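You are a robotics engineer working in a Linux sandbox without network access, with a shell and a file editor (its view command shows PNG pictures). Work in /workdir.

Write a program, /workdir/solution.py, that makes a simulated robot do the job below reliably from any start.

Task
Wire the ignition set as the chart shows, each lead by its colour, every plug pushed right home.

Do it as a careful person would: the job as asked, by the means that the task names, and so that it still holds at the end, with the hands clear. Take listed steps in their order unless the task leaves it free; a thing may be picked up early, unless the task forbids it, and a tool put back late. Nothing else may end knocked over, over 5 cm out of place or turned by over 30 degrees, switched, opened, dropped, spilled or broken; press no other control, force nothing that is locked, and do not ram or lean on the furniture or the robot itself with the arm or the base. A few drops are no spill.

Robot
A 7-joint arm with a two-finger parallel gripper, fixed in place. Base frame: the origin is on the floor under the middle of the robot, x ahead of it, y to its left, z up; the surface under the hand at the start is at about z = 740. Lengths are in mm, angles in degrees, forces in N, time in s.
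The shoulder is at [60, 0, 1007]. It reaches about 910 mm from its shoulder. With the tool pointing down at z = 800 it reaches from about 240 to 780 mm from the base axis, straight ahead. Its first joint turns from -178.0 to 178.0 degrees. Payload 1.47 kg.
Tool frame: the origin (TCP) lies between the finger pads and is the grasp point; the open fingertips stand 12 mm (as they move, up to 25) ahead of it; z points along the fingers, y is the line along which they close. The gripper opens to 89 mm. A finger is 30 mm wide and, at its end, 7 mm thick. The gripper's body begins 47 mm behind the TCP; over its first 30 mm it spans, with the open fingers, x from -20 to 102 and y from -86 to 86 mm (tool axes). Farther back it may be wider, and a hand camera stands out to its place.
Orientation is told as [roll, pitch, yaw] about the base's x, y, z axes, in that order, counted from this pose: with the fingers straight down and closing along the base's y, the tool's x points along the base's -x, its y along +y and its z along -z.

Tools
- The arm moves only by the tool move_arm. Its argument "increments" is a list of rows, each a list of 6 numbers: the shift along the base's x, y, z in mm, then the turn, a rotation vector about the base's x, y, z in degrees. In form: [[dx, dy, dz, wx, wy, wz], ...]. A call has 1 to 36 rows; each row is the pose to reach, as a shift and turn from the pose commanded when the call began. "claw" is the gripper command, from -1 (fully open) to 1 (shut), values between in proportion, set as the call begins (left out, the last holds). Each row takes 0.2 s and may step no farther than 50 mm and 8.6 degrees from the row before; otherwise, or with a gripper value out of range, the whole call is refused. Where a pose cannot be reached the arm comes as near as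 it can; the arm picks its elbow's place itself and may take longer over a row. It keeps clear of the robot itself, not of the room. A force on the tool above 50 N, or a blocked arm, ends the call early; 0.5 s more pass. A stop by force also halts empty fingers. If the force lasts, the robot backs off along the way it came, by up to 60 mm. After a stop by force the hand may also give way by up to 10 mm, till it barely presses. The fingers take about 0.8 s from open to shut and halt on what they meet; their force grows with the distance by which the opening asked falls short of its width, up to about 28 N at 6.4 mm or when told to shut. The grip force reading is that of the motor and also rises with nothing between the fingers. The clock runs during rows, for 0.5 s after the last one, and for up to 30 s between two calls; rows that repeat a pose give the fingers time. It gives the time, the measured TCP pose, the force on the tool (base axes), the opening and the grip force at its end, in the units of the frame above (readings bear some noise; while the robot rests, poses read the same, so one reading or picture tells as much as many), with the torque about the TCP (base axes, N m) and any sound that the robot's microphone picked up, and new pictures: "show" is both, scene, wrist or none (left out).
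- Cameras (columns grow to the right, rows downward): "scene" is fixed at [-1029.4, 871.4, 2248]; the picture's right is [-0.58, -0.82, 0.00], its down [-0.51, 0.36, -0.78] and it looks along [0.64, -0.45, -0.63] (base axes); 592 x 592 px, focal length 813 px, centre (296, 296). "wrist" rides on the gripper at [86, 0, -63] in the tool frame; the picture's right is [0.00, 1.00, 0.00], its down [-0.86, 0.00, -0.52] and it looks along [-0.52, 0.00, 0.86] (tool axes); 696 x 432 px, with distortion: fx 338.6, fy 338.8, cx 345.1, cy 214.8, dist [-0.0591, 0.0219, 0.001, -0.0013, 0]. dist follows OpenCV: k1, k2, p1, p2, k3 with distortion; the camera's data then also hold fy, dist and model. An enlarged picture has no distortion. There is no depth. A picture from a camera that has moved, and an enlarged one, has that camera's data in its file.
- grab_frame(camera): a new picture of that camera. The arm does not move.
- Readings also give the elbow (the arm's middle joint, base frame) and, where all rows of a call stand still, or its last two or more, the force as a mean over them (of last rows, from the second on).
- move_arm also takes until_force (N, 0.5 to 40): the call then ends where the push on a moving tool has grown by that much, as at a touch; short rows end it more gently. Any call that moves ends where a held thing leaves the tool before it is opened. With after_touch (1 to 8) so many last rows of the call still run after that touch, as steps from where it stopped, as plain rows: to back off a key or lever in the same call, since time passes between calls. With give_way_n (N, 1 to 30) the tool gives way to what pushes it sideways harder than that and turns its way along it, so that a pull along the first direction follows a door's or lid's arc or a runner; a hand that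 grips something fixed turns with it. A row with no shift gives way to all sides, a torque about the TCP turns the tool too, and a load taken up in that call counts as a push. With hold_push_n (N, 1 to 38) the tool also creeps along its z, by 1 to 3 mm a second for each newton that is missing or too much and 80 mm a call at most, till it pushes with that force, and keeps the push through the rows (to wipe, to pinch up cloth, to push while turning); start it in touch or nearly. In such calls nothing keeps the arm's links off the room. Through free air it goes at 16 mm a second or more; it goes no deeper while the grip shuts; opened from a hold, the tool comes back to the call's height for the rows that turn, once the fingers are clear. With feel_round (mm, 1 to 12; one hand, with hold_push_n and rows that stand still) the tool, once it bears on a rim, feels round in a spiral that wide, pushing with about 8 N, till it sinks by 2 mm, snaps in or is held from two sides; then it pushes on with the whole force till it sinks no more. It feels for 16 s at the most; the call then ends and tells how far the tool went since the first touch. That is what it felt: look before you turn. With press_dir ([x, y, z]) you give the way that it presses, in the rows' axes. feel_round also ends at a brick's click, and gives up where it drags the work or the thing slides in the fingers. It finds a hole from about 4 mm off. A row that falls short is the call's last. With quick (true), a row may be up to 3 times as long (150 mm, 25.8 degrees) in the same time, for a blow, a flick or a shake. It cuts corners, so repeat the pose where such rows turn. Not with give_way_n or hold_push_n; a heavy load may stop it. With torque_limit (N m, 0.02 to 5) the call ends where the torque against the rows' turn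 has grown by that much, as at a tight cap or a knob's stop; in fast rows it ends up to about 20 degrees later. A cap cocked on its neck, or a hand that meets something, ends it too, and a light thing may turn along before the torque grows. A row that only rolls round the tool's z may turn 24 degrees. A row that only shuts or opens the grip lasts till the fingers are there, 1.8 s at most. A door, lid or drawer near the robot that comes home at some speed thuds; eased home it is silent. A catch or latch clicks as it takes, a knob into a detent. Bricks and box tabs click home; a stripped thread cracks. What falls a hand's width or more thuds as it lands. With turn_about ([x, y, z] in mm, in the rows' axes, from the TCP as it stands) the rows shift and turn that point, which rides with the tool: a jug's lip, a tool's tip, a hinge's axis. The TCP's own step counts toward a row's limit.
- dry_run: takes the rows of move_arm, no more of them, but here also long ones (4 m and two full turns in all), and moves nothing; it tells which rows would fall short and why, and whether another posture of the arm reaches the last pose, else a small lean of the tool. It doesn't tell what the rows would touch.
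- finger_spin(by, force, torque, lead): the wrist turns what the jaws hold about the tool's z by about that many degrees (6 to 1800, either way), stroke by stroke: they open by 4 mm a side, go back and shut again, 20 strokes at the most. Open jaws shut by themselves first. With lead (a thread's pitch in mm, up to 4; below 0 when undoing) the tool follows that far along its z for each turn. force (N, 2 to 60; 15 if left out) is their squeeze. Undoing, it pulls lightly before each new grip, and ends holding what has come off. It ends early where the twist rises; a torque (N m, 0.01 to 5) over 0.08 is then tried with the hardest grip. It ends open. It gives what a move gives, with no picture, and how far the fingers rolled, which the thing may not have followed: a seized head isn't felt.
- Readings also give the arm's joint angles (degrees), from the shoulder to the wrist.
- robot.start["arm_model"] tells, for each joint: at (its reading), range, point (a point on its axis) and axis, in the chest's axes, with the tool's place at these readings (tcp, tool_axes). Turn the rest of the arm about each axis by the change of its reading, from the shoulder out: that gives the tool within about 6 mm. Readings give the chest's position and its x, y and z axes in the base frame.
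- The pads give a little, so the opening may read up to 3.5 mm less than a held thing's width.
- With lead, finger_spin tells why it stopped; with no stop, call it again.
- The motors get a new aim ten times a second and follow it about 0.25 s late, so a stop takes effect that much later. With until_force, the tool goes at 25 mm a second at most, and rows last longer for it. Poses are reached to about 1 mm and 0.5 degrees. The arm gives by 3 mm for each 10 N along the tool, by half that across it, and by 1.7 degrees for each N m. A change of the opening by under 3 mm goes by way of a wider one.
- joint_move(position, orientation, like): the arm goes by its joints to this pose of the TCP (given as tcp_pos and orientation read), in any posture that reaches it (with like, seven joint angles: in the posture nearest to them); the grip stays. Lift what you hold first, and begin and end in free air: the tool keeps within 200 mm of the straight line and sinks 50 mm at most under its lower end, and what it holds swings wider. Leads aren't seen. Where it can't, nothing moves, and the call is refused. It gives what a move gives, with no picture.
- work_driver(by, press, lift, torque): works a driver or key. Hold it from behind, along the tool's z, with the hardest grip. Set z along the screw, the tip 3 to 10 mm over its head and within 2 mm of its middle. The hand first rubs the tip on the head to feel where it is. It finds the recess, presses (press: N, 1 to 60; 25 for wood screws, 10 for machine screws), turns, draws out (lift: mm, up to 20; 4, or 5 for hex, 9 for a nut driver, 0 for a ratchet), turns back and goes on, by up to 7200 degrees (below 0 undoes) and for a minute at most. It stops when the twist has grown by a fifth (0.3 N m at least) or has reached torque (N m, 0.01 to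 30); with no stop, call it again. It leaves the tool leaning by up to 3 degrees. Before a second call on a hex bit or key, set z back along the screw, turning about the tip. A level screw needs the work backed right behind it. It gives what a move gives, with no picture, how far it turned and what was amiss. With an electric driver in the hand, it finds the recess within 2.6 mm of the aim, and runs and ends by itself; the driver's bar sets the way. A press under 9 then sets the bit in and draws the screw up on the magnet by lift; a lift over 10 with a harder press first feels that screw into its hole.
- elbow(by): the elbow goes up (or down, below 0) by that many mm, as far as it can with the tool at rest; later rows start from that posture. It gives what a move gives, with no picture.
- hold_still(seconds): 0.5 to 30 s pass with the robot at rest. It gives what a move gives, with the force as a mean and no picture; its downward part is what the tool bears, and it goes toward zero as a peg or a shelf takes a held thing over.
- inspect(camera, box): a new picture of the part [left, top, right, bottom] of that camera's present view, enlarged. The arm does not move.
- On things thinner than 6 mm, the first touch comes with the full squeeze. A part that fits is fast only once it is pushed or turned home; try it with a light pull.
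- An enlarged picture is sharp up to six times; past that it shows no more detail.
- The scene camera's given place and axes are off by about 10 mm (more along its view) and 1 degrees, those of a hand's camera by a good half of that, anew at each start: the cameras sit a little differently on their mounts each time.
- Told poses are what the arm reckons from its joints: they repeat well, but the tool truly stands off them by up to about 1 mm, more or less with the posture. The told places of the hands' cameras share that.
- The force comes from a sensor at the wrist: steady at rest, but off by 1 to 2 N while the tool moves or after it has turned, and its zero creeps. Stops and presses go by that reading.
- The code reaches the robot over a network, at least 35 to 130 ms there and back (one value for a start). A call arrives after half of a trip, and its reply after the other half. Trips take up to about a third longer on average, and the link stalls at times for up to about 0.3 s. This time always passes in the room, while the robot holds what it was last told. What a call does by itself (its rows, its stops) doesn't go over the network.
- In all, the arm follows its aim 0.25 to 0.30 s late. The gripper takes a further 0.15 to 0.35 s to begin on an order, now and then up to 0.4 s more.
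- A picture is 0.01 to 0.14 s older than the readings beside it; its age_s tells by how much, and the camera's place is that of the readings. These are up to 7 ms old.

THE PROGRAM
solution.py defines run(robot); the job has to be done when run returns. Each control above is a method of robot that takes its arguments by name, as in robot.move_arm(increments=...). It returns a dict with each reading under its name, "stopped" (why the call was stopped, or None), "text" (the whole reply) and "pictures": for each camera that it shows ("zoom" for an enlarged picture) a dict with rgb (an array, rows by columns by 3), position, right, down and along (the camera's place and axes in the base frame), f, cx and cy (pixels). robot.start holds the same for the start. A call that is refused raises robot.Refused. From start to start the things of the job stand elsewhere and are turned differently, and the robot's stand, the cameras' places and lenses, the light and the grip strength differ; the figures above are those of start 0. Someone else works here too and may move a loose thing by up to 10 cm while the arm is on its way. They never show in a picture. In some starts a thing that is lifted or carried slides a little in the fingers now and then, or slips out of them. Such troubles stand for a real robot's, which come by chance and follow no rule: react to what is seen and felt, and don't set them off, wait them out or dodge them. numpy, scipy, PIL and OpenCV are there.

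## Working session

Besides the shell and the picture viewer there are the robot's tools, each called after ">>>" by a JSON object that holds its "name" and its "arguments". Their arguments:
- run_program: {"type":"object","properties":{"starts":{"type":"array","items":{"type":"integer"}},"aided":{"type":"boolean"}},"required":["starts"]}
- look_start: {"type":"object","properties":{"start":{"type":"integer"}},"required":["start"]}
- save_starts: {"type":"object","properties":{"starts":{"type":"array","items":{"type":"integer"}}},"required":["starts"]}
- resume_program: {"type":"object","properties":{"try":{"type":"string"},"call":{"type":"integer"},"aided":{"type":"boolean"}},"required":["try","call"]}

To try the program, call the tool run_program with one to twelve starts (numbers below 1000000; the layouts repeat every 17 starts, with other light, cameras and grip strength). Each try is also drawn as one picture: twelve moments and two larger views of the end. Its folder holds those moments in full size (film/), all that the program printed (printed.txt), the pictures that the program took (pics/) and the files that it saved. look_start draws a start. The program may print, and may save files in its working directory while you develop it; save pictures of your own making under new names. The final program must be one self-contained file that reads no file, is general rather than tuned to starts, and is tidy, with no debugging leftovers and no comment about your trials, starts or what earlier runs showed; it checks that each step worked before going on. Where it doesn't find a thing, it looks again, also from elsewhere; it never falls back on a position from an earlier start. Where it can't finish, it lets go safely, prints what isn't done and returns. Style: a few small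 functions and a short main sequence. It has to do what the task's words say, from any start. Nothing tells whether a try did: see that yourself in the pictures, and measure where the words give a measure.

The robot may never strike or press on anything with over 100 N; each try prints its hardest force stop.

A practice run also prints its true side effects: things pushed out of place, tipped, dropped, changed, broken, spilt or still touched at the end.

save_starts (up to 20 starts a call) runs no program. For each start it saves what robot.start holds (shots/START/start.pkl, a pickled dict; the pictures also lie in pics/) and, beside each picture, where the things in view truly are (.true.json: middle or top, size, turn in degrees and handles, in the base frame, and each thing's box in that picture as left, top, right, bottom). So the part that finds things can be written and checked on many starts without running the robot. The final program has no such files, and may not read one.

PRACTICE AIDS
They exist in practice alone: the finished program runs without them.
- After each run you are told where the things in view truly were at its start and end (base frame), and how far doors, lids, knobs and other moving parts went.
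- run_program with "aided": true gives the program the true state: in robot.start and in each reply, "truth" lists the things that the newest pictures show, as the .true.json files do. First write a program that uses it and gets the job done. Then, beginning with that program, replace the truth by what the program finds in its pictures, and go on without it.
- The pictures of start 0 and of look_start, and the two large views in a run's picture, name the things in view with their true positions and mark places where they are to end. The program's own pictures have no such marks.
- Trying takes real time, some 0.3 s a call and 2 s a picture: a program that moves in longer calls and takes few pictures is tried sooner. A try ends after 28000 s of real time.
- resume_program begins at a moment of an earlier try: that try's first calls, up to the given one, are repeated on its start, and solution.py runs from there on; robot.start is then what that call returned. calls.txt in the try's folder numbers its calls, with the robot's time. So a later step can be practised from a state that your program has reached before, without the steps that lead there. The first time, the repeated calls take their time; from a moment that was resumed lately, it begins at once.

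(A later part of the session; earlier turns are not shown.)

>>> {"name": "run_program", "arguments": {"starts": [1003,1004,1005,1006,1007,1008,1009,1010,1011]}}

```text
start 1003: the program ran to its end; ended at 447 s after 276 calls; force stops 0; side effects: none; picture: runs/025_start1003/film.png
truly, at the start (base frame, mm): red lead middle [480.0, 258.0, 743.0]; red plug middle [578.0, 273.0, 746.0], turned -67.0 degrees; red plug middle [599.0, 225.0, 746.0], turned -67.0 degrees; blue lead middle [285.0, 221.0, 743.0]; blue plug middle [401.0, 249.0, 746.0], turned -89.0 degrees; blue plug middle [402.0, 197.0, 746.0], turned -89.0 degrees; yellow lead middle [327.0, -418.0, 743.0]; yellow plug middle [444.0, -394.0, 746.0], turned -91.0 degrees; yellow plug middle [443.0, -446.0, 746.0], turned -91.0 degrees; green lead middle [343.0, -306.0, 745.0]; green plug middle [491.0, -316.0, 746.0], turned -97.0 degrees
truly, at the end (base frame, mm): red lead middle [294.0, 23.0, 764.0]; red plug middle [382.0, -70.0, 776.0], turned -90.0 degrees; red plug middle [382.0, 130.0, 776.0], turned -90.0 degrees; blue lead middle [275.0, 41.0, 756.0]; blue plug middle [382.0, 2.0, 776.0], turned -90.0 degrees; blue plug middle [382.0, 90.0, 776.0], turned -90.0 degrees; yellow lead middle [276.0, -164.0, 756.0]; yellow plug middle [382.0, -194.0, 776.0], turned -90.0 degrees; yellow plug middle [382.0, -106.0, 776.0], turned -90.0 degrees; green lead middle [332.0, -164.0, 761.0]; green plug middle [382.0, -34.0, 776.0], turned -90.0 degrees; wiring chart middle [708.0, -67.0, 873.0], turned -73.0 degrees
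truly, parts that move: brown mailer right inner wall turns from 90 (shut) to 0 (open) degrees: -0 at the start, -0 to -0 on the way, -0 at the end; brown mailer right wall top turns from 90 (shut) to 0 (open) degrees: -0 at the start, -0 to -0 on the way, -0 at the end; brown mailer right outer wall turns from 90 (shut) to 0 (open) degrees: -0 at the start, -0 to -0 on the way, -0 at the end; brown mailer right back ear turns from 90 (shut) to 0 (open) degrees: 0 at the start, 0 to 0 on the way, 0 at the end; brown mailer right front ear turns from 90 (shut) to 0 (open) degrees: -0 at the start, -0 to -0 on the way, -0 at the end; brown mailer right lid wing turns from 90 (shut) to 0 (open) degrees: 0 at the start, 0 to 0 on the way, 0 at the end

start 1004: the program ran to its end; ended at 389 s after 250 calls; force stops 0; side effects: none; picture: runs/025_start1004/film.png
truly, at the start (base frame, mm): red lead middle [156.0, 641.0, 743.0]; red plug middle [235.0, 731.0, 746.0], turned -54.0 degrees; red plug middle [266.0, 689.0, 746.0], turned -54.0 degrees; blue lead middle [196.0, 539.0, 743.0]; blue plug middle [278.0, 626.0, 746.0], turned -56.0 degrees; blue plug middle [307.0, 583.0, 746.0], turned -56.0 degrees; yellow lead middle [620.0, 20.0, 742.0]; yellow plug middle [675.0, 126.0, 746.0], turned -40.0 degrees; yellow plug middle [715.0, 93.0, 746.0], turned -40.0 degrees; green lead middle [598.0, 157.0, 745.0]; green plug middle [718.0, 240.0, 746.0], turned -50.0 degrees
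truly, at the end (base frame, mm): red lead middle [324.0, 370.0, 762.0]; red plug middle [461.0, 362.0, 776.0], turned -45.0 degrees; red plug middle [319.0, 503.0, 776.0], turned -45.0 degrees; blue lead middle [308.0, 363.0, 759.0]; blue plug middle [410.0, 413.0, 776.0], turned -45.0 degrees; blue plug middle [348.0, 475.0, 776.0], turned -45.0 degrees; yellow lead middle [455.0, 220.0, 759.0]; yellow plug middle [549.0, 274.0, 776.0], turned -45.0 degrees; yellow plug middle [486.0, 336.0, 776.0], turned -45.0 degrees; green lead middle [485.0, 255.0, 766.0]; green plug middle [435.0, 387.0, 776.0], turned -45.0 degrees; wiring chart middle [604.0, 667.0, 873.0], turned -60.0 degrees
truly, parts that move: brown mailer right inner wall turns from 90 (shut) to 0 (open) degrees: -0 at the start, -0 to -0 on the way, -0 at the end; brown mailer right wall top turns from 90 (shut) to 0 (open) degrees: -0 at the start, -0 to -0 on the way, -0 at the end; brown mailer right outer wall turns from 90 (shut) to 0 (open) degrees: -0 at the start, -0 to -0 on the way, -0 at the end; brown mailer right back ear turns from 90 (shut) to 0 (open) degrees: 0 at the start, 0 to 0 on the way, 0 at the end; brown mailer right front ear turns from 90 (shut) to 0 (open) degrees: -0 at the start, -0 to -0 on the way, -0 at the end

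start 1005: the program ran to its end; ended at 379 s after 232 calls; force stops 0; side effects: none; picture: runs/025_start1005/film.png
truly, at the start (base frame, mm): red lead middle [515.0, 207.0, 743.0]; red plug middle [634.0, 224.0, 746.0], turned -94.0 degrees; red plug middle [630.0, 173.0, 746.0], turned -94.0 degrees; blue lead middle [305.0, 161.0, 743.0]; blue plug middle [423.0, 138.0, 746.0], turned -113.0 degrees; blue plug middle [403.0, 91.0, 746.0], turned -113.0 degrees; yellow lead middle [311.0, -524.0, 743.0]; yellow plug middle [422.0, -479.0, 746.0], turned -80.0 degrees; yellow plug middle [431.0, -530.0, 746.0], turned -80.0 degrees; green lead middle [371.0, -357.0, 745.0]; wiring chart middle [675.0, -106.0, 873.0], turned -96.0 degrees; brake pad box middle [530.0, 370.0, 749.0], turned 3.0 degrees; brown mailer right inner wall middle [398.0, 386.0, 741.0], turned to -0.0 degrees (shut 90.0, open 0.0); brown mailer right wall top middle [398.0, 420.0, 741.0], turned to -0.0 degrees (shut 90.0, open 0.0)
truly, at the end (base frame, mm): red lead middle [342.0, -18.0, 762.0]; red plug middle [432.0, -120.0, 776.0], turned -90.0 degrees; red plug middle [432.0, 80.0, 776.0], turned -90.0 degrees; blue lead middle [324.0, -11.0, 759.0]; blue plug middle [432.0, -48.0, 776.0], turned -90.0 degrees; blue plug middle [432.0, 40.0, 776.0], turned -90.0 degrees; yellow lead middle [326.0, -214.0, 759.0]; yellow plug middle [432.0, -244.0, 776.0], turned -90.0 degrees; yellow plug middle [432.0, -156.0, 776.0], turned -90.0 degrees; green lead middle [371.0, -213.0, 766.0]; green plug middle [432.0, -84.0, 776.0], turned -90.0 degrees; wiring chart middle [675.0, -106.0, 873.0], turned -96.0 degrees
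truly, parts that move: brown mailer right inner wall turns from 90 (shut) to 0 (open) degrees: -0 at the start, -0 to -0 on the way, -0 at the end; brown mailer right wall top turns from 90 (shut) to 0 (open) degrees: -0 at the start, -0 to -0 on the way, -0 at the end; brown mailer right outer wall turns from 90 (shut) to 0 (open) degrees: -0 at the start, -0 to -0 on the way, -0 at the end; brown mailer right back ear turns from 90 (shut) to 0 (open) degrees: 0 at the start, 0 to 0 on the way, 0 at the end; brown mailer right front ear turns from 90 (shut) to 0 (open) degrees: -0 at the start, -0 to -0 on the way, -0 at the end; brown mailer right lid wing turns from 90 (shut) to 0 (open) degrees: 0 at the start, 0 to 0 on the way, 0 at the end

start 1006: the program ran to its end; ended at 413 s after 250 calls; force stops 0; side effects: none; picture: runs/025_start1006/film.png
truly, at the start (base frame, mm): red lead middle [536.0, 316.0, 743.0]; red plug middle [647.0, 355.0, 746.0], turned -79.0 degrees; red plug middle [657.0, 304.0, 746.0], turned -79.0 degrees; blue lead middle [324.0, 259.0, 743.0]; blue plug middle [422.0, 328.0, 746.0], turned -67.0 degrees; blue plug middle [442.0, 280.0, 747.0], turned -67.0 degrees; yellow lead middle [345.0, -267.0, 743.0]; yellow plug middle [464.0, -282.0, 746.0], turned -110.0 degrees; yellow plug middle [446.0, -331.0, 746.0], turned -110.0 degrees; green lead middle [397.0, -228.0, 747.0]; green plug middle [549.0, -273.0, 746.0], turned -97.0 degrees; wiring chart middle [702.0, -2.0, 873.0], turned -93.0 degrees
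truly, at the end (base frame, mm): red lead middle [340.0, 132.0, 762.0]; red plug middle [432.0, 30.0, 776.0], turned -90.0 degrees; red plug middle [432.0, 230.0, 776.0], turned -90.0 degrees; blue lead middle [325.0, 135.0, 759.0]; blue plug middle [432.0, 102.0, 776.0], turned -90.0 degrees; blue plug middle [432.0, 190.0, 776.0], turned -90.0 degrees; yellow lead middle [326.0, -64.0, 759.0]; yellow plug middle [432.0, -94.0, 776.0], turned -90.0 degrees; yellow plug middle [432.0, -6.0, 776.0], turned -90.0 degrees; green lead middle [371.0, -60.0, 768.0]; green plug middle [432.0, 66.0, 776.0], turned -90.0 degrees; wiring chart middle [702.0, -2.0, 873.0], turned -93.0 degrees
truly, parts that move: brown mailer right inner wall turns from 90 (shut) to 0 (open) degrees: -0 at the start, -0 to -0 on the way, -0 at the end; brown mailer right wall top turns from 90 (shut) to 0 (open) degrees: -0 at the start, -0 to -0 on the way, -0 at the end; brown mailer right outer wall turns from 90 (shut) to 0 (open) degrees: -0 at the start, -0 to -0 on the way, -0 at the end; brown mailer right back ear turns from 90 (shut) to 0 (open) degrees: 0 at the start, 0 to 0 on the way, 0 at the end; brown mailer right front ear turns from 90 (shut) to 0 (open) degrees: -0 at the start, -0 to -0 on the way, -0 at the end; brown mailer right lid wing turns from 90 (shut) to 0 (open) degrees: 0 at the start, 0 to 0 on the way, 0 at the end

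start 1007: the program ran to its end; ended at 401 s after 250 calls; force stops 0; side effects: none; picture: runs/025_start1007/film.png
truly, at the start (base frame, mm): red lead middle [719.0, -24.0, 743.0]; red plug middle [785.0, -126.0, 746.0], turned -163.0 degrees; red plug middle [735.0, -141.0, 746.0], turned -163.0 degrees; blue lead middle [468.0, -3.0, 743.0]; blue plug middle [586.0, -27.0, 746.0], turned -114.0 degrees; blue plug middle [565.0, -74.0, 746.0], turned -114.0 degrees; yellow lead middle [160.0, -570.0, 743.0]; yellow plug middle [268.0, -623.0, 746.0], turned -129.0 degrees; yellow plug middle [235.0, -663.0, 746.0], turned -129.0 degrees; green lead middle [154.0, -393.0, 745.0]; green plug middle [225.0, -527.0, 746.0], turned -137.0 degrees; wiring chart middle [596.0, -420.0, 873.0], turned -143.0 degrees
truly, at the end (base frame, mm): red lead middle [371.0, -113.0, 762.0]; red plug middle [362.0, -249.0, 776.0], turned -135.0 degrees; red plug middle [503.0, -107.0, 775.0], turned -135.0 degrees; blue lead middle [364.0, -95.0, 758.0]; blue plug middle [413.0, -198.0, 776.0], turned -135.0 degrees; blue plug middle [475.0, -136.0, 776.0], turned -135.0 degrees; yellow lead middle [226.0, -234.0, 758.0]; yellow plug middle [274.0, -336.0, 776.0], turned -135.0 degrees; yellow plug middle [336.0, -274.0, 776.0], turned -135.0 degrees; green lead middle [262.0, -271.0, 767.0]; green plug middle [387.0, -223.0, 776.0], turned -135.0 degrees; wiring chart middle [596.0, -420.0, 873.0], turned -143.0 degrees
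truly, parts that move: brown mailer right inner wall turns from 90 (shut) to 0 (open) degrees: -0 at the start, -0 to -0 on the way, -0 at the end; brown mailer right wall top turns from 90 (shut) to 0 (open) degrees: -0 at the start, -0 to -0 on the way, -0 at the end; brown mailer right outer wall turns from 90 (shut) to 0 (open) degrees: -0 at the start, -0 to -0 on the way, -0 at the end; brown mailer right back ear turns from 90 (shut) to 0 (open) degrees: 0 at the start, 0 to 0 on the way, 0 at the end; brown mailer right front ear turns from 90 (shut) to 0 (open) degrees: -0 at the start, -0 to -0 on the way, -0 at the end

start 1008: the program ran to its end; ended at 515 s after 322 calls; force stops 0; side effects: none; picture: runs/025_start1008/film.png
truly, at the start (base frame, mm): red lead middle [136.0, 736.0, 743.0]; red plug middle [240.0, 796.0, 746.0], turned -72.0 degrees; red plug middle [256.0, 746.0, 746.0], turned -72.0 degrees; blue lead middle [17.0, 523.0, 743.0]; blue plug middle [99.0, 610.0, 746.0], turned -56.0 degrees; blue plug middle [128.0, 567.0, 746.0], turned -56.0 degrees; yellow lead middle [501.0, 15.0, 743.0]; yellow plug middle [561.0, 118.0, 746.0], turned -43.0 degrees; yellow plug middle [600.0, 83.0, 746.0], turned -43.0 degrees; green lead middle [451.0, 150.0, 745.0]; green plug middle [567.0, 226.0, 746.0], turned -38.0 degrees
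truly, at the end (base frame, mm): red lead middle [182.0, 368.0, 760.0]; red plug middle [319.0, 362.0, 776.0], turned -45.0 degrees; red plug middle [178.0, 503.0, 775.0], turned -45.0 degrees; blue lead middle [170.0, 360.0, 757.0]; blue plug middle [268.0, 412.0, 775.0], turned -45.0 degrees; blue plug middle [206.0, 475.0, 776.0], turned -45.0 degrees; yellow lead middle [312.0, 221.0, 755.0]; yellow plug middle [407.0, 274.0, 775.0], turned -45.0 degrees; yellow plug middle [345.0, 336.0, 776.0], turned -44.0 degrees; green lead middle [343.0, 255.0, 760.0]; green plug middle [294.0, 387.0, 776.0], turned -44.0 degrees; wiring chart middle [451.0, 564.0, 873.0], turned -45.0 degrees
truly, parts that move: brown mailer right inner wall turns from 90 (shut) to 0 (open) degrees: -0 at the start, -0 to -0 on the way, -0 at the end; brown mailer right wall top turns from 90 (shut) to 0 (open) degrees: -0 at the start, -0 to -0 on the way, -0 at the end; brown mailer right outer wall turns from 90 (shut) to 0 (open) degrees: -0 at the start, -0 to -0 on the way, -0 at the end; brown mailer right back ear turns from 90 (shut) to 0 (open) degrees: 0 at the start, 0 to 0 on the way, 0 at the end; brown mailer right front ear turns from 90 (shut) to 0 (open) degrees: -0 at the start, -0 to -0 on the way, -0 at the end

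start 1009: the program ran to its end; ended at 388 s after 244 calls; force stops 0; side effects: none; picture: runs/025_start1009/film.png
truly, at the start (base frame, mm): red lead middle [110.0, 547.0, 743.0]; red plug middle [105.0, 668.0, 746.0], turned -13.0 degrees; red plug middle [156.0, 657.0, 746.0], turned -11.0 degrees; blue lead middle [91.0, 475.0, 744.0]; blue plug middle [167.0, 566.0, 747.0], turned -52.0 degrees; blue plug middle [201.0, 526.0, 746.0], turned -50.0 degrees; yellow lead middle [663.0, -6.0, 743.0]; yellow plug middle [654.0, 114.0, 746.0], turned -8.0 degrees; yellow plug middle [706.0, 106.0, 746.0], turned -8.0 degrees; green lead middle [498.0, 126.0, 745.0]; green plug middle [622.0, 213.0, 746.0], turned -48.0 degrees; brown mailer right inner wall middle [-27.0, 661.0, 741.0], turned to -0.0 degrees (shut 90.0, open 0.0); brown mailer right wall top middle [-51.0, 685.0, 741.0], turned to -0.0 degrees (shut 90.0, open 0.0); brake pad box middle [78.0, 742.0, 749.0], turned 48.0 degrees; brown mailer right front ear middle [-142.0, 660.0, 741.0], turned to -0.0 degrees (shut 90.0, open 0.0); brown mailer right outer wall middle [-76.0, 709.0, 741.0], turned to -0.0 degrees (shut 90.0, open 0.0)
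truly, at the end (base frame, mm): red lead middle [219.0, 335.0, 761.0]; red plug middle [355.0, 326.0, 775.0], turned -45.0 degrees; red plug middle [213.0, 468.0, 776.0], turned -45.0 degrees; blue lead middle [203.0, 327.0, 758.0]; blue plug middle [304.0, 377.0, 776.0], turned -45.0 degrees; blue plug middle [242.0, 440.0, 776.0], turned -45.0 degrees; yellow lead middle [350.0, 183.0, 758.0]; yellow plug middle [442.0, 239.0, 775.0], turned -45.0 degrees; yellow plug middle [380.0, 301.0, 776.0], turned -45.0 degrees; green lead middle [379.0, 219.0, 765.0]; green plug middle [329.0, 351.0, 775.0], turned -45.0 degrees; wiring chart middle [479.0, 614.0, 873.0], turned -44.0 degrees
truly, parts that move: brown mailer right inner wall turns from 90 (shut) to 0 (open) degrees: -0 at the start, -0 to -0 on the way, -0 at the end; brown mailer right wall top turns from 90 (shut) to 0 (open) degrees: -0 at the start, -0 to -0 on the way, -0 at the end; brown mailer right front ear turns from 90 (shut) to 0 (open) degrees: -0 at the start, -0 to -0 on the way, -0 at the end; brown mailer right outer wall turns from 90 (shut) to 0 (open) degrees: -0 at the start, -0 to -0 on the way, -0 at the end; brown mailer right back ear turns from 90 (shut) to 0 (open) degrees: 0 at the start, 0 to 0 on the way, 0 at the end; brown mailer right lid wing turns from 90 (shut) to 0 (open) degrees: 0 at the start, 0 to 0 on the way, 0 at the end

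start 1010: the program ran to its end; ended at 444 s after 276 calls; force stops 0; side effects: none; picture: runs/025_start1010/film.png
truly, at the start (base frame, mm): red lead middle [-57.0, 611.0, 742.0]; red plug middle [-10.0, 721.0, 746.0], turned -35.0 degrees; red plug middle [32.0, 691.0, 746.0], turned -35.0 degrees; blue lead middle [127.0, 674.0, 743.0]; blue plug middle [219.0, 751.0, 746.0], turned -63.0 degrees; blue plug middle [243.0, 705.0, 746.0], turned -63.0 degrees; yellow lead middle [613.0, 208.0, 743.0]; yellow plug middle [650.0, 322.0, 746.0], turned -31.0 degrees; yellow plug middle [695.0, 296.0, 746.0], turned -31.0 degrees; green lead middle [467.0, 240.0, 745.0]; green plug middle [581.0, 343.0, 746.0], turned -46.0 degrees
truly, at the end (base frame, mm): red lead middle [183.0, 441.0, 762.0]; red plug middle [319.0, 433.0, 776.0], turned -45.0 degrees; red plug middle [178.0, 574.0, 776.0], turned -45.0 degrees; blue lead middle [167.0, 434.0, 759.0]; blue plug middle [268.0, 484.0, 776.0], turned -45.0 degrees; blue plug middle [206.0, 546.0, 776.0], turned -45.0 degrees; yellow lead middle [305.0, 296.0, 758.0]; yellow plug middle [407.0, 345.0, 776.0], turned -45.0 degrees; yellow plug middle [345.0, 407.0, 776.0], turned -45.0 degrees; green lead middle [350.0, 359.0, 765.0]; green plug middle [294.0, 458.0, 776.0], turned -45.0 degrees; wiring chart middle [531.0, 677.0, 873.0], turned -38.0 degrees
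truly, parts that move: brown mailer right inner wall turns from 90 (shut) to 0 (open) degrees: -0 at the start, -0 to -0 on the way, -0 at the end; brown mailer right wall top turns from 90 (shut) to 0 (open) degrees: -0 at the start, -0 to -0 on the way, -0 at the end; brown mailer right outer wall turns from 90 (shut) to 0 (open) degrees: -0 at the start, -0 to -0 on the way, -0 at the end; brown mailer right front ear turns from 90 (shut) to 0 (open) degrees: -0 at the start, -0 to -0 on the way, -0 at the end; brown mailer right back ear turns from 90 (shut) to 0 (open) degrees: 0 at the start, 0 to 0 on the way, 0 at the end

start 1011: the program ran to its end; ended at 407 s after 255 calls; force stops 0; side effects: none; picture: runs/025_start1011/film.png
truly, at the start (base frame, mm): red lead middle [118.0, 470.0, 743.0]; red plug middle [206.0, 552.0, 746.0], turned -61.0 degrees; red plug middle [231.0, 508.0, 746.0], turned -63.0 degrees; blue lead middle [204.0, 501.0, 743.0]; blue plug middle [306.0, 566.0, 746.0], turned -70.0 degrees; blue plug middle [323.0, 516.0, 746.0], turned -69.0 degrees; yellow lead middle [684.0, -96.0, 743.0]; yellow plug middle [723.0, 17.0, 746.0], turned -31.0 degrees; yellow plug middle [767.0, -10.0, 746.0], turned -31.0 degrees; green lead middle [607.0, 22.0, 745.0]; green plug middle [734.0, 110.0, 746.0], turned -52.0 degrees
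truly, at the end (base frame, mm): red lead middle [326.0, 228.0, 762.0]; red plug middle [461.0, 220.0, 776.0], turned -45.0 degrees; red plug middle [319.0, 362.0, 776.0], turned -45.0 degrees; blue lead middle [301.0, 229.0, 754.0]; blue plug middle [410.0, 271.0, 775.0], turned -45.0 degrees; blue plug middle [347.0, 333.0, 775.0], turned -45.0 degrees; yellow lead middle [447.0, 84.0, 757.0]; yellow plug middle [548.0, 133.0, 775.0], turned -45.0 degrees; yellow plug middle [486.0, 195.0, 775.0], turned -45.0 degrees; green lead middle [489.0, 142.0, 766.0]; green plug middle [435.0, 246.0, 776.0], turned -45.0 degrees; wiring chart middle [643.0, 372.0, 873.0], turned -49.0 degrees
truly, parts that move: brown mailer right inner wall turns from 90 (shut) to 0 (open) degrees: -0 at the start, -0 to -0 on the way, -0 at the end; brown mailer right wall top turns from 90 (shut) to 0 (open) degrees: -0 at the start, -0 to -0 on the way, -0 at the end; brown mailer right outer wall turns from 90 (shut) to 0 (open) degrees: -0 at the start, -0 to -0 on the way, -0 at the end; brown mailer right back ear turns from 90 (shut) to 0 (open) degrees: 0 at the start, 0 to 0 on the way, 0 at the end; brown mailer right front ear turns from 90 (shut) to 0 (open) degrees: -0 at the start, -0 to -0 on the way, -0 at the end
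```

```bash
cd /workdir; head -c 900 runs/025_start1008/calls.txt; echo; cat runs/025_start*/printed.txt | head
```

```text
1 1.4 s move_arm
2 2.8 s move_arm
3 5.2 s joint_move
4 6.8 s move_arm
5 8.7 s move_arm
6 8.8 s grab_frame
7 10.8 s move_arm
8 10.9 s grab_frame
9 13.1 s move_arm
10 13.2 s grab_frame
11 15.3 s move_arm
12 15.3 s grab_frame
13 18.0 s move_arm
14 18.1 s grab_frame
15 21.0 s move_arm
16 21.1 s grab_frame
17 23.6 s move_arm
18 23.7 s grab_frame
19 26.9 s move_arm
20 26.9 s grab_frame
21 30.9 s move_arm
22 31.0 s grab_frame
23 32.3 s move_arm
24 34.9 s move_arm
25 35.0 s grab_frame
26 37.1 s move_arm
27 37.2 s grab_frame
28 39.7 s move_arm
29 41.3 s move_arm
30 44.5 s move_arm
31 46.3 s move_arm
32 46.4 s inspect
33 48.0 s move_arm
34 49.5 s move_arm
35 51.3 s move_arm
36 52.5 s move_arm
37 52.6 s inspect
38 54.6 s move_arm
39 59.0 s move_arm
40 60.8 s move_arm
41 62.1 s move_arm
42 63.1 s move_arm
43 64.1 s move_arm
44 64.2 s inspect
45 66.0 s move_arm
46 68.1 s move_arm
47 68.2 s grab_frame
```

View /workdir/runs/025_start1008/film.png

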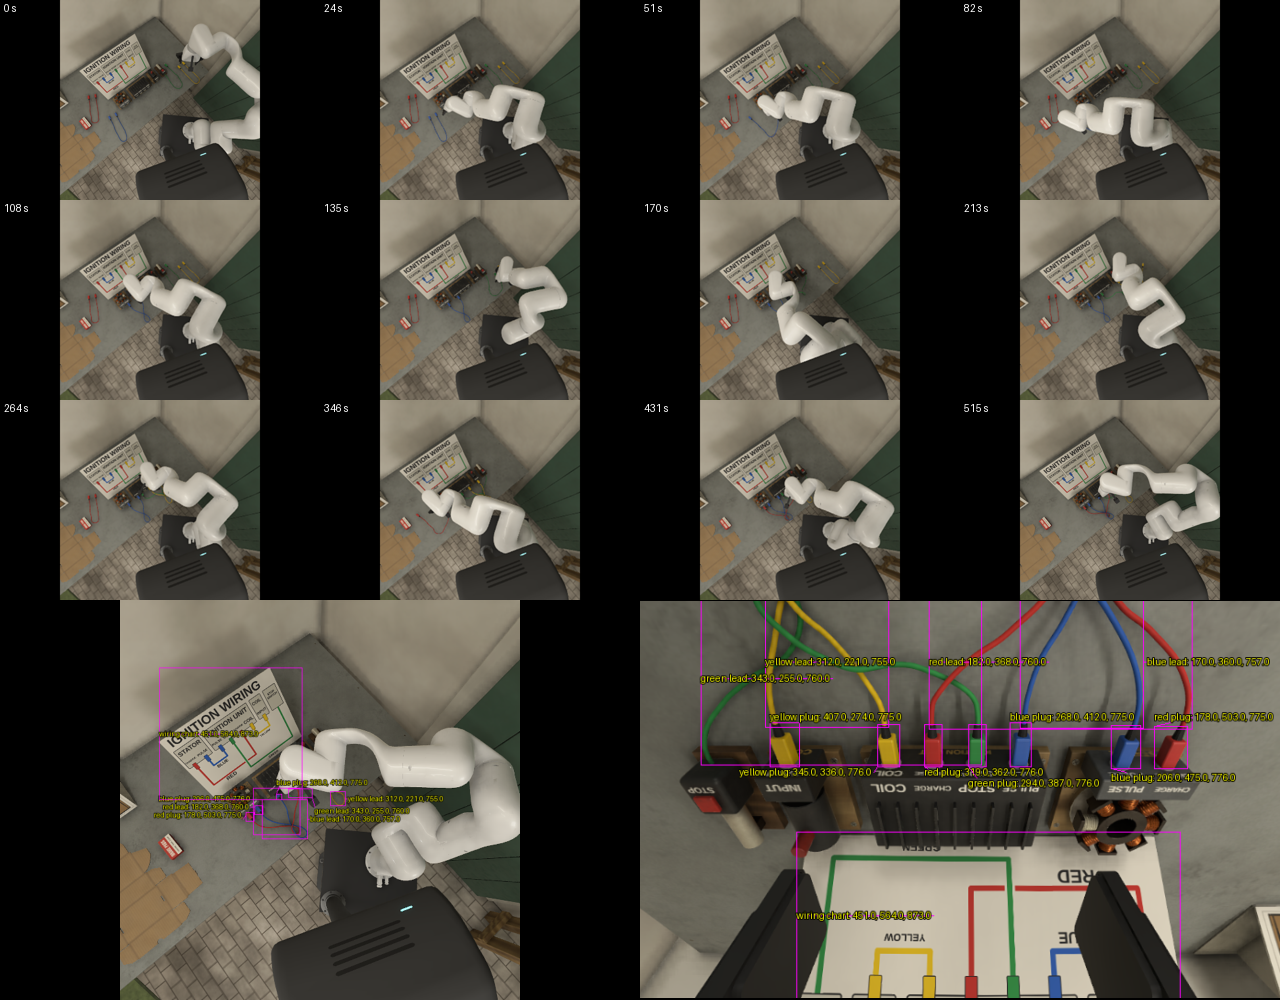

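>>> {"name": "run_program", "arguments": {"starts": [1012,1013,1014,1015,1016,1017,1018,1019]}}

```text
start 1012: the program ran to its end; ended at 474 s after 282 calls; force stops 0; side effects: none; picture: runs/026_start1012/film.png
truly, at the start (base frame, mm): red lead middle [140.0, 652.0, 743.0]; red plug middle [235.0, 731.0, 746.0], turned -71.0 degrees; red plug middle [252.0, 682.0, 746.0], turned -71.0 degrees; blue lead middle [203.0, 417.0, 743.0]; blue plug middle [218.0, 536.0, 746.0], turned -20.0 degrees; blue plug middle [267.0, 518.0, 746.0], turned -20.0 degrees; yellow lead middle [672.0, 161.0, 743.0]; yellow plug middle [749.0, 252.0, 746.0], turned -53.0 degrees; yellow plug middle [780.0, 211.0, 746.0], turned -53.0 degrees; green lead middle [567.0, 117.0, 746.0]; green plug middle [701.0, 185.0, 746.0], turned -46.0 degrees; brown mailer right inner wall middle [44.0, 661.0, 741.0], turned to 0.0 degrees (shut 90.0, open 0.0); brown mailer right wall top middle [20.0, 685.0, 741.0], turned to -0.0 degrees (shut 90.0, open 0.0); brown mailer right front ear middle [-71.0, 660.0, 741.0], turned to -0.0 degrees (shut 90.0, open 0.0); brown mailer right outer wall middle [-5.0, 709.0, 741.0], turned to -0.0 degrees (shut 90.0, open 0.0); brake pad box middle [149.0, 742.0, 749.0], turned 48.0 degrees
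truly, at the end (base frame, mm): red lead middle [289.0, 337.0, 762.0]; red plug middle [425.0, 326.0, 776.0], turned -45.0 degrees; red plug middle [284.0, 468.0, 776.0], turned -45.0 degrees; blue lead middle [270.0, 330.0, 758.0]; blue plug middle [375.0, 377.0, 776.0], turned -45.0 degrees; blue plug middle [312.0, 439.0, 776.0], turned -45.0 degrees; yellow lead middle [408.0, 195.0, 758.0]; yellow plug middle [513.0, 239.0, 776.0], turned -45.0 degrees; yellow plug middle [451.0, 301.0, 776.0], turned -45.0 degrees; green lead middle [447.0, 226.0, 766.0]; green plug middle [400.0, 352.0, 776.0], turned -44.0 degrees; wiring chart middle [624.0, 563.0, 873.0], turned -42.0 degrees
truly, parts that move: brown mailer right inner wall turns from 90 (shut) to 0 (open) degrees: 0 at the start, 0 to 0 on the way, 0 at the end; brown mailer right wall top turns from 90 (shut) to 0 (open) degrees: -0 at the start, -0 to -0 on the way, 0 at the end; brown mailer right front ear turns from 90 (shut) to 0 (open) degrees: -0 at the start, -0 to -0 on the way, -0 at the end; brown mailer right outer wall turns from 90 (shut) to 0 (open) degrees: -0 at the start, -0 to -0 on the way, -0 at the end; brown mailer right back ear turns from 90 (shut) to 0 (open) degrees: 0 at the start, 0 to 0 on the way, 0 at the end; brown mailer right lid wing turns from 90 (shut) to 0 (open) degrees: 0 at the start, 0 to 0 on the way, 0 at the end; brown mailer tuck flap turns from 90 (shut) to 0 (open) degrees: -0 at the start, -0 to -0 on the way, -0 at the end

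start 1013: the program ran to its end; ended at 455 s after 270 calls; force stops 0; side effects: none; picture: runs/026_start1013/film.png
truly, at the start (base frame, mm): red lead middle [178.0, 589.0, 743.0]; red plug middle [201.0, 707.0, 746.0], turned -23.0 degrees; red plug middle [248.0, 687.0, 746.0], turned -23.0 degrees; blue lead middle [247.0, 562.0, 743.0]; blue plug middle [293.0, 673.0, 746.0], turned -35.0 degrees; blue plug middle [335.0, 643.0, 746.0], turned -35.0 degrees; yellow lead middle [670.0, 0.0, 743.0]; yellow plug middle [682.0, 119.0, 746.0], turned -19.0 degrees; yellow plug middle [732.0, 102.0, 746.0], turned -19.0 degrees; green lead middle [541.0, 94.0, 745.0]; green plug middle [663.0, 190.0, 746.0], turned -39.0 degrees; wiring chart middle [565.0, 517.0, 873.0], turned -38.0 degrees
truly, at the end (base frame, mm): red lead middle [255.0, 299.0, 764.0]; red plug middle [390.0, 291.0, 776.0], turned -45.0 degrees; red plug middle [249.0, 432.0, 776.0], turned -45.0 degrees; blue lead middle [229.0, 307.0, 757.0]; blue plug middle [339.0, 342.0, 776.0], turned -45.0 degrees; blue plug middle [277.0, 404.0, 776.0], turned -45.0 degrees; yellow lead middle [384.0, 148.0, 759.0]; yellow plug middle [478.0, 203.0, 776.0], turned -45.0 degrees; yellow plug middle [416.0, 266.0, 776.0], turned -45.0 degrees; green lead middle [410.0, 181.0, 768.0]; green plug middle [365.0, 316.0, 776.0], turned -45.0 degrees; wiring chart middle [565.0, 517.0, 873.0], turned -38.0 degrees
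truly, parts that move: brown mailer right inner wall turns from 90 (shut) to 0 (open) degrees: -0 at the start, -0 to -0 on the way, -0 at the end; brown mailer right back ear turns from 90 (shut) to 0 (open) degrees: 0 at the start, 0 to 0 on the way, 0 at the end; brown mailer right wall top turns from 90 (shut) to 0 (open) degrees: -0 at the start, -0 to -0 on the way, -0 at the end; brown mailer right outer wall turns from 90 (shut) to 0 (open) degrees: -0 at the start, -0 to -0 on the way, -0 at the end; brown mailer right front ear turns from 90 (shut) to 0 (open) degrees: -0 at the start, -0 to -0 on the way, -0 at the end; brown mailer right lid wing turns from 90 (shut) to 0 (open) degrees: 0 at the start, 0 to 0 on the way, 0 at the end

start 1014: the program ran to its end; ended at 452 s after 274 calls; force stops 0; side effects: none; picture: runs/026_start1014/film.png
truly, at the start (base frame, mm): red lead middle [402.0, 373.0, 743.0]; red plug middle [504.0, 425.0, 746.0], turned -78.0 degrees; red plug middle [527.0, 376.0, 746.0], turned -79.0 degrees; blue lead middle [395.0, 321.0, 743.0]; blue plug middle [529.0, 296.0, 746.0], turned -108.0 degrees; blue plug middle [471.0, 256.0, 746.0], turned -101.0 degrees; yellow lead middle [660.0, -247.0, 743.0]; yellow plug middle [783.0, -249.0, 746.0], turned -128.0 degrees; yellow plug middle [751.0, -290.0, 746.0], turned -128.0 degrees; green lead middle [483.0, -208.0, 745.0]; green plug middle [624.0, -216.0, 746.0], turned -88.0 degrees
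truly, at the end (base frame, mm): red lead middle [475.0, 174.0, 759.0]; red plug middle [532.0, 30.0, 776.0], turned -90.0 degrees; red plug middle [532.0, 230.0, 776.0], turned -90.0 degrees; blue lead middle [443.0, 124.0, 760.0]; blue plug middle [532.0, 102.0, 776.0], turned -91.0 degrees; blue plug middle [532.0, 190.0, 776.0], turned -90.0 degrees; yellow lead middle [427.0, -62.0, 758.0]; yellow plug middle [532.0, -94.0, 776.0], turned -90.0 degrees; yellow plug middle [532.0, -6.0, 776.0], turned -90.0 degrees; green lead middle [474.0, -63.0, 764.0]; green plug middle [532.0, 66.0, 776.0], turned -90.0 degrees; wiring chart middle [838.0, 63.0, 873.0], turned -103.0 degrees
truly, parts that move: brown mailer right inner wall turns from 90 (shut) to 0 (open) degrees: -0 at the start, -0 to -0 on the way, -0 at the end; brown mailer right wall top turns from 90 (shut) to 0 (open) degrees: -0 at the start, -0 to -0 on the way, -0 at the end; brown mailer right outer wall turns from 90 (shut) to 0 (open) degrees: -0 at the start, -0 to -0 on the way, -0 at the end; brown mailer right back ear turns from 90 (shut) to 0 (open) degrees: 0 at the start, 0 to 0 on the way, 0 at the end; brown mailer right front ear turns from 90 (shut) to 0 (open) degrees: -0 at the start, -0 to -0 on the way, -0 at the end

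start 1015: the program ran to its end; ended at 399 s after 250 calls; force stops 0; side effects: none; picture: runs/026_start1015/film.png
truly, at the start (base frame, mm): red lead middle [117.0, 440.0, 742.0]; red plug middle [135.0, 559.0, 746.0], turned -21.0 degrees; red plug middle [184.0, 541.0, 746.0], turned -21.0 degrees; blue lead middle [215.0, 413.0, 743.0]; blue plug middle [267.0, 521.0, 746.0], turned -39.0 degrees; blue plug middle [308.0, 489.0, 746.0], turned -39.0 degrees; yellow lead middle [761.0, 142.0, 743.0]; yellow plug middle [868.0, 188.0, 746.0], turned -60.0 degrees; green lead middle [627.0, 95.0, 745.0]; green plug middle [762.0, 188.0, 746.0], turned -50.0 degrees
truly, at the end (base frame, mm): red lead middle [325.0, 299.0, 762.0]; red plug middle [461.0, 291.0, 776.0], turned -45.0 degrees; red plug middle [320.0, 432.0, 776.0], turned -45.0 degrees; blue lead middle [308.0, 292.0, 759.0]; blue plug middle [410.0, 342.0, 776.0], turned -45.0 degrees; blue plug middle [348.0, 404.0, 776.0], turned -45.0 degrees; yellow lead middle [448.0, 153.0, 759.0]; yellow plug middle [549.0, 203.0, 776.0], turned -45.0 degrees; yellow plug middle [486.0, 265.0, 776.0], turned -45.0 degrees; green lead middle [480.0, 187.0, 769.0]; green plug middle [435.0, 316.0, 776.0], turned -45.0 degrees; wiring chart middle [662.0, 429.0, 873.0], turned -45.0 degrees
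truly, parts that move: brown mailer right inner wall turns from 90 (shut) to 0 (open) degrees: -0 at the start, -0 to -0 on the way, -0 at the end; brown mailer right wall top turns from 90 (shut) to 0 (open) degrees: -0 at the start, -0 to -0 on the way, -0 at the end; brown mailer right outer wall turns from 90 (shut) to 0 (open) degrees: -0 at the start, -0 to -0 on the way, -0 at the end; brown mailer right front ear turns from 90 (shut) to 0 (open) degrees: -0 at the start, -0 to -0 on the way, -0 at the end; brown mailer right back ear turns from 90 (shut) to 0 (open) degrees: 0 at the start, 0 to 0 on the way, 0 at the end

start 1016: the program ran to its end; ended at 457 s after 275 calls; force stops 0; side effects: none; picture: runs/026_start1016/film.png
truly, at the start (base frame, mm): red lead middle [528.0, 275.0, 743.0]; red plug middle [624.0, 346.0, 746.0], turned -66.0 degrees; red plug middle [645.0, 299.0, 746.0], turned -66.0 degrees; blue lead middle [538.0, 182.0, 743.0]; blue plug middle [636.0, 230.0, 746.0], turned -60.0 degrees; blue plug middle [663.0, 185.0, 746.0], turned -60.0 degrees; yellow lead middle [577.0, -408.0, 743.0]; yellow plug middle [693.0, -379.0, 746.0], turned -89.0 degrees; yellow plug middle [694.0, -431.0, 746.0], turned -89.0 degrees; green lead middle [482.0, -307.0, 745.0]; green plug middle [622.0, -311.0, 746.0], turned -86.0 degrees; brown mailer right inner wall middle [498.0, 436.0, 741.0], turned to -0.0 degrees (shut 90.0, open 0.0); brown mailer right wall top middle [498.0, 470.0, 741.0], turned to -0.0 degrees (shut 90.0, open 0.0); brake pad box middle [630.0, 420.0, 749.0], turned 3.0 degrees; brown mailer right outer wall middle [498.0, 505.0, 741.0], turned to -0.0 degrees (shut 90.0, open 0.0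); brown mailer right front ear middle [416.0, 517.0, 741.0], turned to -0.0 degrees (shut 90.0, open 0.0)
truly, at the end (base frame, mm): red lead middle [441.0, 33.0, 761.0]; red plug middle [532.0, -70.0, 776.0], turned -90.0 degrees; red plug middle [532.0, 130.0, 776.0], turned -90.0 degrees; blue lead middle [426.0, 39.0, 758.0]; blue plug middle [532.0, 2.0, 776.0], turned -90.0 degrees; blue plug middle [532.0, 90.0, 776.0], turned -90.0 degrees; yellow lead middle [425.0, -156.0, 759.0]; yellow plug middle [532.0, -194.0, 776.0], turned -90.0 degrees; yellow plug middle [532.0, -106.0, 776.0], turned -90.0 degrees; green lead middle [490.0, -148.0, 765.0]; green plug middle [532.0, -34.0, 776.0], turned -90.0 degrees; wiring chart middle [837.0, 37.0, 873.0], turned -82.0 degrees
truly, parts that move: brown mailer right inner wall turns from 90 (shut) to 0 (open) degrees: -0 at the start, -0 to -0 on the way, -0 at the end; brown mailer right wall top turns from 90 (shut) to 0 (open) degrees: -0 at the start, -0 to -0 on the way, -0 at the end; brown mailer right outer wall turns from 90 (shut) to 0 (open) degrees: -0 at the start, -0 to -0 on the way, -0 at the end; brown mailer right front ear turns from 90 (shut) to 0 (open) degrees: -0 at the start, -0 to -0 on the way, -0 at the end; brown mailer right back ear turns from 90 (shut) to 0 (open) degrees: 0 at the start, 0 to 0 on the way, 0 at the end; brown mailer right lid wing turns from 90 (shut) to 0 (open) degrees: 0 at the start, 0 to 0 on the way, 0 at the end

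start 1017: the program ran to its end; ended at 434 s after 263 calls; force stops 0; side effects: none; picture: runs/026_start1017/film.png
truly, at the start (base frame, mm): red lead middle [272.0, 621.0, 742.0]; red plug middle [346.0, 709.0, 746.0], turned -43.0 degrees; red plug middle [384.0, 673.0, 746.0], turned -43.0 degrees; blue lead middle [311.0, 492.0, 742.0]; blue plug middle [319.0, 610.0, 747.0], turned -11.0 degrees; blue plug middle [370.0, 599.0, 746.0], turned -11.0 degrees; yellow lead middle [644.0, 49.0, 743.0]; yellow plug middle [725.0, 137.0, 746.0], turned -55.0 degrees; yellow plug middle [755.0, 94.0, 746.0], turned -55.0 degrees; green lead middle [638.0, 134.0, 746.0]; green plug middle [750.0, 234.0, 746.0], turned -52.0 degrees
truly, at the end (base frame, mm): red lead middle [361.0, 335.0, 764.0]; red plug middle [496.0, 326.0, 776.0], turned -45.0 degrees; red plug middle [355.0, 468.0, 776.0], turned -45.0 degrees; blue lead middle [333.0, 340.0, 757.0]; blue plug middle [445.0, 377.0, 776.0], turned -45.0 degrees; blue plug middle [383.0, 440.0, 776.0], turned -45.0 degrees; yellow lead middle [488.0, 186.0, 756.0]; yellow plug middle [584.0, 239.0, 776.0], turned -45.0 degrees; yellow plug middle [522.0, 301.0, 776.0], turned -45.0 degrees; green lead middle [528.0, 226.0, 762.0]; green plug middle [471.0, 352.0, 776.0], turned -45.0 degrees; wiring chart middle [732.0, 499.0, 873.0], turned -37.0 degrees
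truly, parts that move: brown mailer right inner wall turns from 90 (shut) to 0 (open) degrees: -0 at the start, -0 to -0 on the way, -0 at the end; brown mailer right wall top turns from 90 (shut) to 0 (open) degrees: -0 at the start, -0 to -0 on the way, -0 at the end; brown mailer right outer wall turns from 90 (shut) to 0 (open) degrees: -0 at the start, -0 to -0 on the way, -0 at the end; brown mailer right back ear turns from 90 (shut) to 0 (open) degrees: 0 at the start, 0 to 0 on the way, 0 at the end; brown mailer right front ear turns from 90 (shut) to 0 (open) degrees: -0 at the start, -0 to -0 on the way, -0 at the end

start 1018: the program ran to its end; ended at 425 s after 272 calls; force stops 0; side effects: none; picture: runs/026_start1018/film.png
truly, at the start (base frame, mm): red lead middle [172.0, 666.0, 743.0]; red plug middle [207.0, 781.0, 746.0], turned -29.0 degrees; red plug middle [252.0, 756.0, 746.0], turned -29.0 degrees; blue lead middle [216.0, 548.0, 743.0]; blue plug middle [248.0, 656.0, 746.0], turned -18.0 degrees; blue plug middle [298.0, 641.0, 746.0], turned -18.0 degrees; yellow lead middle [572.0, 22.0, 743.0]; yellow plug middle [636.0, 123.0, 746.0], turned -45.0 degrees; yellow plug middle [673.0, 86.0, 746.0], turned -45.0 degrees; green lead middle [512.0, 147.0, 745.0]; green plug middle [626.0, 214.0, 746.0], turned -40.0 degrees
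truly, at the end (base frame, mm): red lead middle [254.0, 370.0, 761.0]; red plug middle [390.0, 362.0, 776.0], turned -45.0 degrees; red plug middle [249.0, 503.0, 776.0], turned -45.0 degrees; blue lead middle [237.0, 363.0, 758.0]; blue plug middle [339.0, 413.0, 776.0], turned -45.0 degrees; blue plug middle [277.0, 475.0, 776.0], turned -45.0 degrees; yellow lead middle [380.0, 222.0, 759.0]; yellow plug middle [478.0, 274.0, 776.0], turned -45.0 degrees; yellow plug middle [416.0, 336.0, 776.0], turned -45.0 degrees; green lead middle [412.0, 255.0, 766.0]; green plug middle [365.0, 387.0, 776.0], turned -45.0 degrees; wiring chart middle [606.0, 534.0, 873.0], turned -48.0 degrees
truly, parts that move: brown mailer right inner wall turns from 90 (shut) to 0 (open) degrees: -0 at the start, -0 to -0 on the way, -0 at the end; brown mailer right wall top turns from 90 (shut) to 0 (open) degrees: -0 at the start, -0 to -0 on the way, -0 at the end; brown mailer right outer wall turns from 90 (shut) to 0 (open) degrees: -0 at the start, -0 to -0 on the way, -0 at the end; brown mailer right front ear turns from 90 (shut) to 0 (open) degrees: -0 at the start, -0 to -0 on the way, -0 at the end; brown mailer right back ear turns from 90 (shut) to 0 (open) degrees: 0 at the start, 0 to 0 on the way, 0 at the end; brown mailer right lid wing turns from 90 (shut) to 0 (open) degrees: 0 at the start, 0 to 0 on the way, 0 at the end

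start 1019: the program ran to its end; ended at 484 s after 295 calls; force stops 0; side effects: none; picture: runs/026_start1019/film.png
truly, at the start (base frame, mm): red lead middle [149.0, 614.0, 743.0]; red plug middle [200.0, 723.0, 746.0], turned -37.0 degrees; red plug middle [241.0, 691.0, 746.0], turned -36.0 degrees; blue lead middle [54.0, 549.0, 744.0]; blue plug middle [156.0, 620.0, 747.0], turned -69.0 degrees; blue plug middle [170.0, 563.0, 747.0], turned -67.0 degrees; yellow lead middle [582.0, 253.0, 743.0]; yellow plug middle [630.0, 362.0, 746.0], turned -36.0 degrees; yellow plug middle [672.0, 331.0, 746.0], turned -37.0 degrees; green lead middle [476.0, 171.0, 746.0]; green plug middle [595.0, 276.0, 746.0], turned -51.0 degrees; brown mailer right inner wall middle [-62.0, 696.0, 741.0], turned to -0.0 degrees (shut 90.0, open 0.0); brown mailer right wall top middle [-86.0, 720.0, 741.0], turned to -0.0 degrees (shut 90.0, open 0.0); brown mailer right outer wall middle [-111.0, 745.0, 741.0], turned to -0.0 degrees (shut 90.0, open 0.0); brake pad box middle [43.0, 778.0, 749.0], turned 48.0 degrees
truly, at the end (base frame, mm): red lead middle [181.0, 368.0, 761.0]; red plug middle [319.0, 362.0, 776.0], turned -45.0 degrees; red plug middle [178.0, 503.0, 776.0], turned -45.0 degrees; blue lead middle [171.0, 360.0, 759.0]; blue plug middle [269.0, 413.0, 776.0], turned -45.0 degrees; blue plug middle [206.0, 475.0, 776.0], turned -45.0 degrees; yellow lead middle [303.0, 227.0, 757.0]; yellow plug middle [407.0, 274.0, 776.0], turned -45.0 degrees; yellow plug middle [345.0, 336.0, 775.0], turned -45.0 degrees; green lead middle [354.0, 258.0, 758.0]; green plug middle [294.0, 387.0, 775.0], turned -45.0 degrees; wiring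 chart middle [482.0, 578.0, 873.0], turned -37.0 degrees
truly, parts that move: brown mailer right inner wall turns from 90 (shut) to 0 (open) degrees: -0 at the start, -0 to -0 on the way, -0 at the end; brown mailer right wall top turns from 90 (shut) to 0 (open) degrees: -0 at the start, -0 to -0 on the way, -0 at the end; brown mailer right outer wall turns from 90 (shut) to 0 (open) degrees: -0 at the start, -0 to -0 on the way, -0 at the end; brown mailer right back ear turns from 90 (shut) to 0 (open) degrees: 0 at the start, 0 to 0 on the way, 0 at the end; brown mailer right front ear turns from 90 (shut) to 0 (open) degrees: -0 at the start, -0 to -0 on the way, -0 at the end; brown mailer right lid wing turns from 90 (shut) to 0 (open) degrees: 0 at the start, 0 to 0 on the way, 0 at the end; brown mailer tuck flap turns from 90 (shut) to 0 (open) degrees: -0 at the start, -0 to -0 on the way, -0 at the end
```

```bash
cd /workdir; python - <<'E'
import glob,cv2,numpy as np
ims=[]
for d in sorted(glob.glob('runs/025_start*')+glob.glob('runs/026_start*')):
    c=open(d+'/calls.txt').read()
    print(d[-4:],'zooms',c.count('inspect'),'printed',repr(open(d+'/printed.txt').read()[:80]),end=' | ')
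    im=cv2.imread(d+'/film.png')[690:870,660:1260].copy(); im=cv2.resize(im,None,fx=.85,fy=.85,interpolation=cv2.INTER_AREA); cv2.putText(im,d[-4:],(4,145),0,.6,(255,255,255),2); ims.append(im)
ims.append(np.zeros_like(ims[0]))
cv2.imwrite('v/a.png',np.vstack([np.hstack(ims[i:i+3]) for i in range(0,18,3)]))
E
echo; ls runs/025_start1008/pics | head -30 | tr '\n' ' '
```

```text
1003 zooms 28 printed '' | 1004 zooms 28 printed '' | 1005 zooms 28 printed '' | 1006 zooms 28 printed '' | 1007 zooms 28 printed '' | 1008 zooms 32 printed '' | 1009 zooms 28 printed '' | 1010 zooms 28 printed '' | 1011 zooms 28 printed '' | 1012 zooms 28 printed '' | 1013 zooms 28 printed '' | 1014 zooms 28 printed '' | 1015 zooms 28 printed '' | 1016 zooms 28 printed '' | 1017 zooms 28 printed '' | 1018 zooms 28 printed '' | 1019 zooms 28 printed '' | 
000_scene.json 000_scene.png 000_wrist.json 000_wrist.png 007_wrist.json 007_wrist.png 010_wrist.json 010_wrist.png 012_wrist.json 012_wrist.png 014_wrist.json 014_wrist.png 017_wrist.json 017_wrist.png 019_wrist.json 019_wrist.png 022_wrist.json 022_wrist.png 024_wrist.json 024_wrist.png 027_wrist.json 027_wrist.png 030_wrist.json 030_wrist.png 033_wrist.json 033_wrist.png 039_zoom.json 039_zoom.png 045_zoom.json 045_zoom.png 
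```

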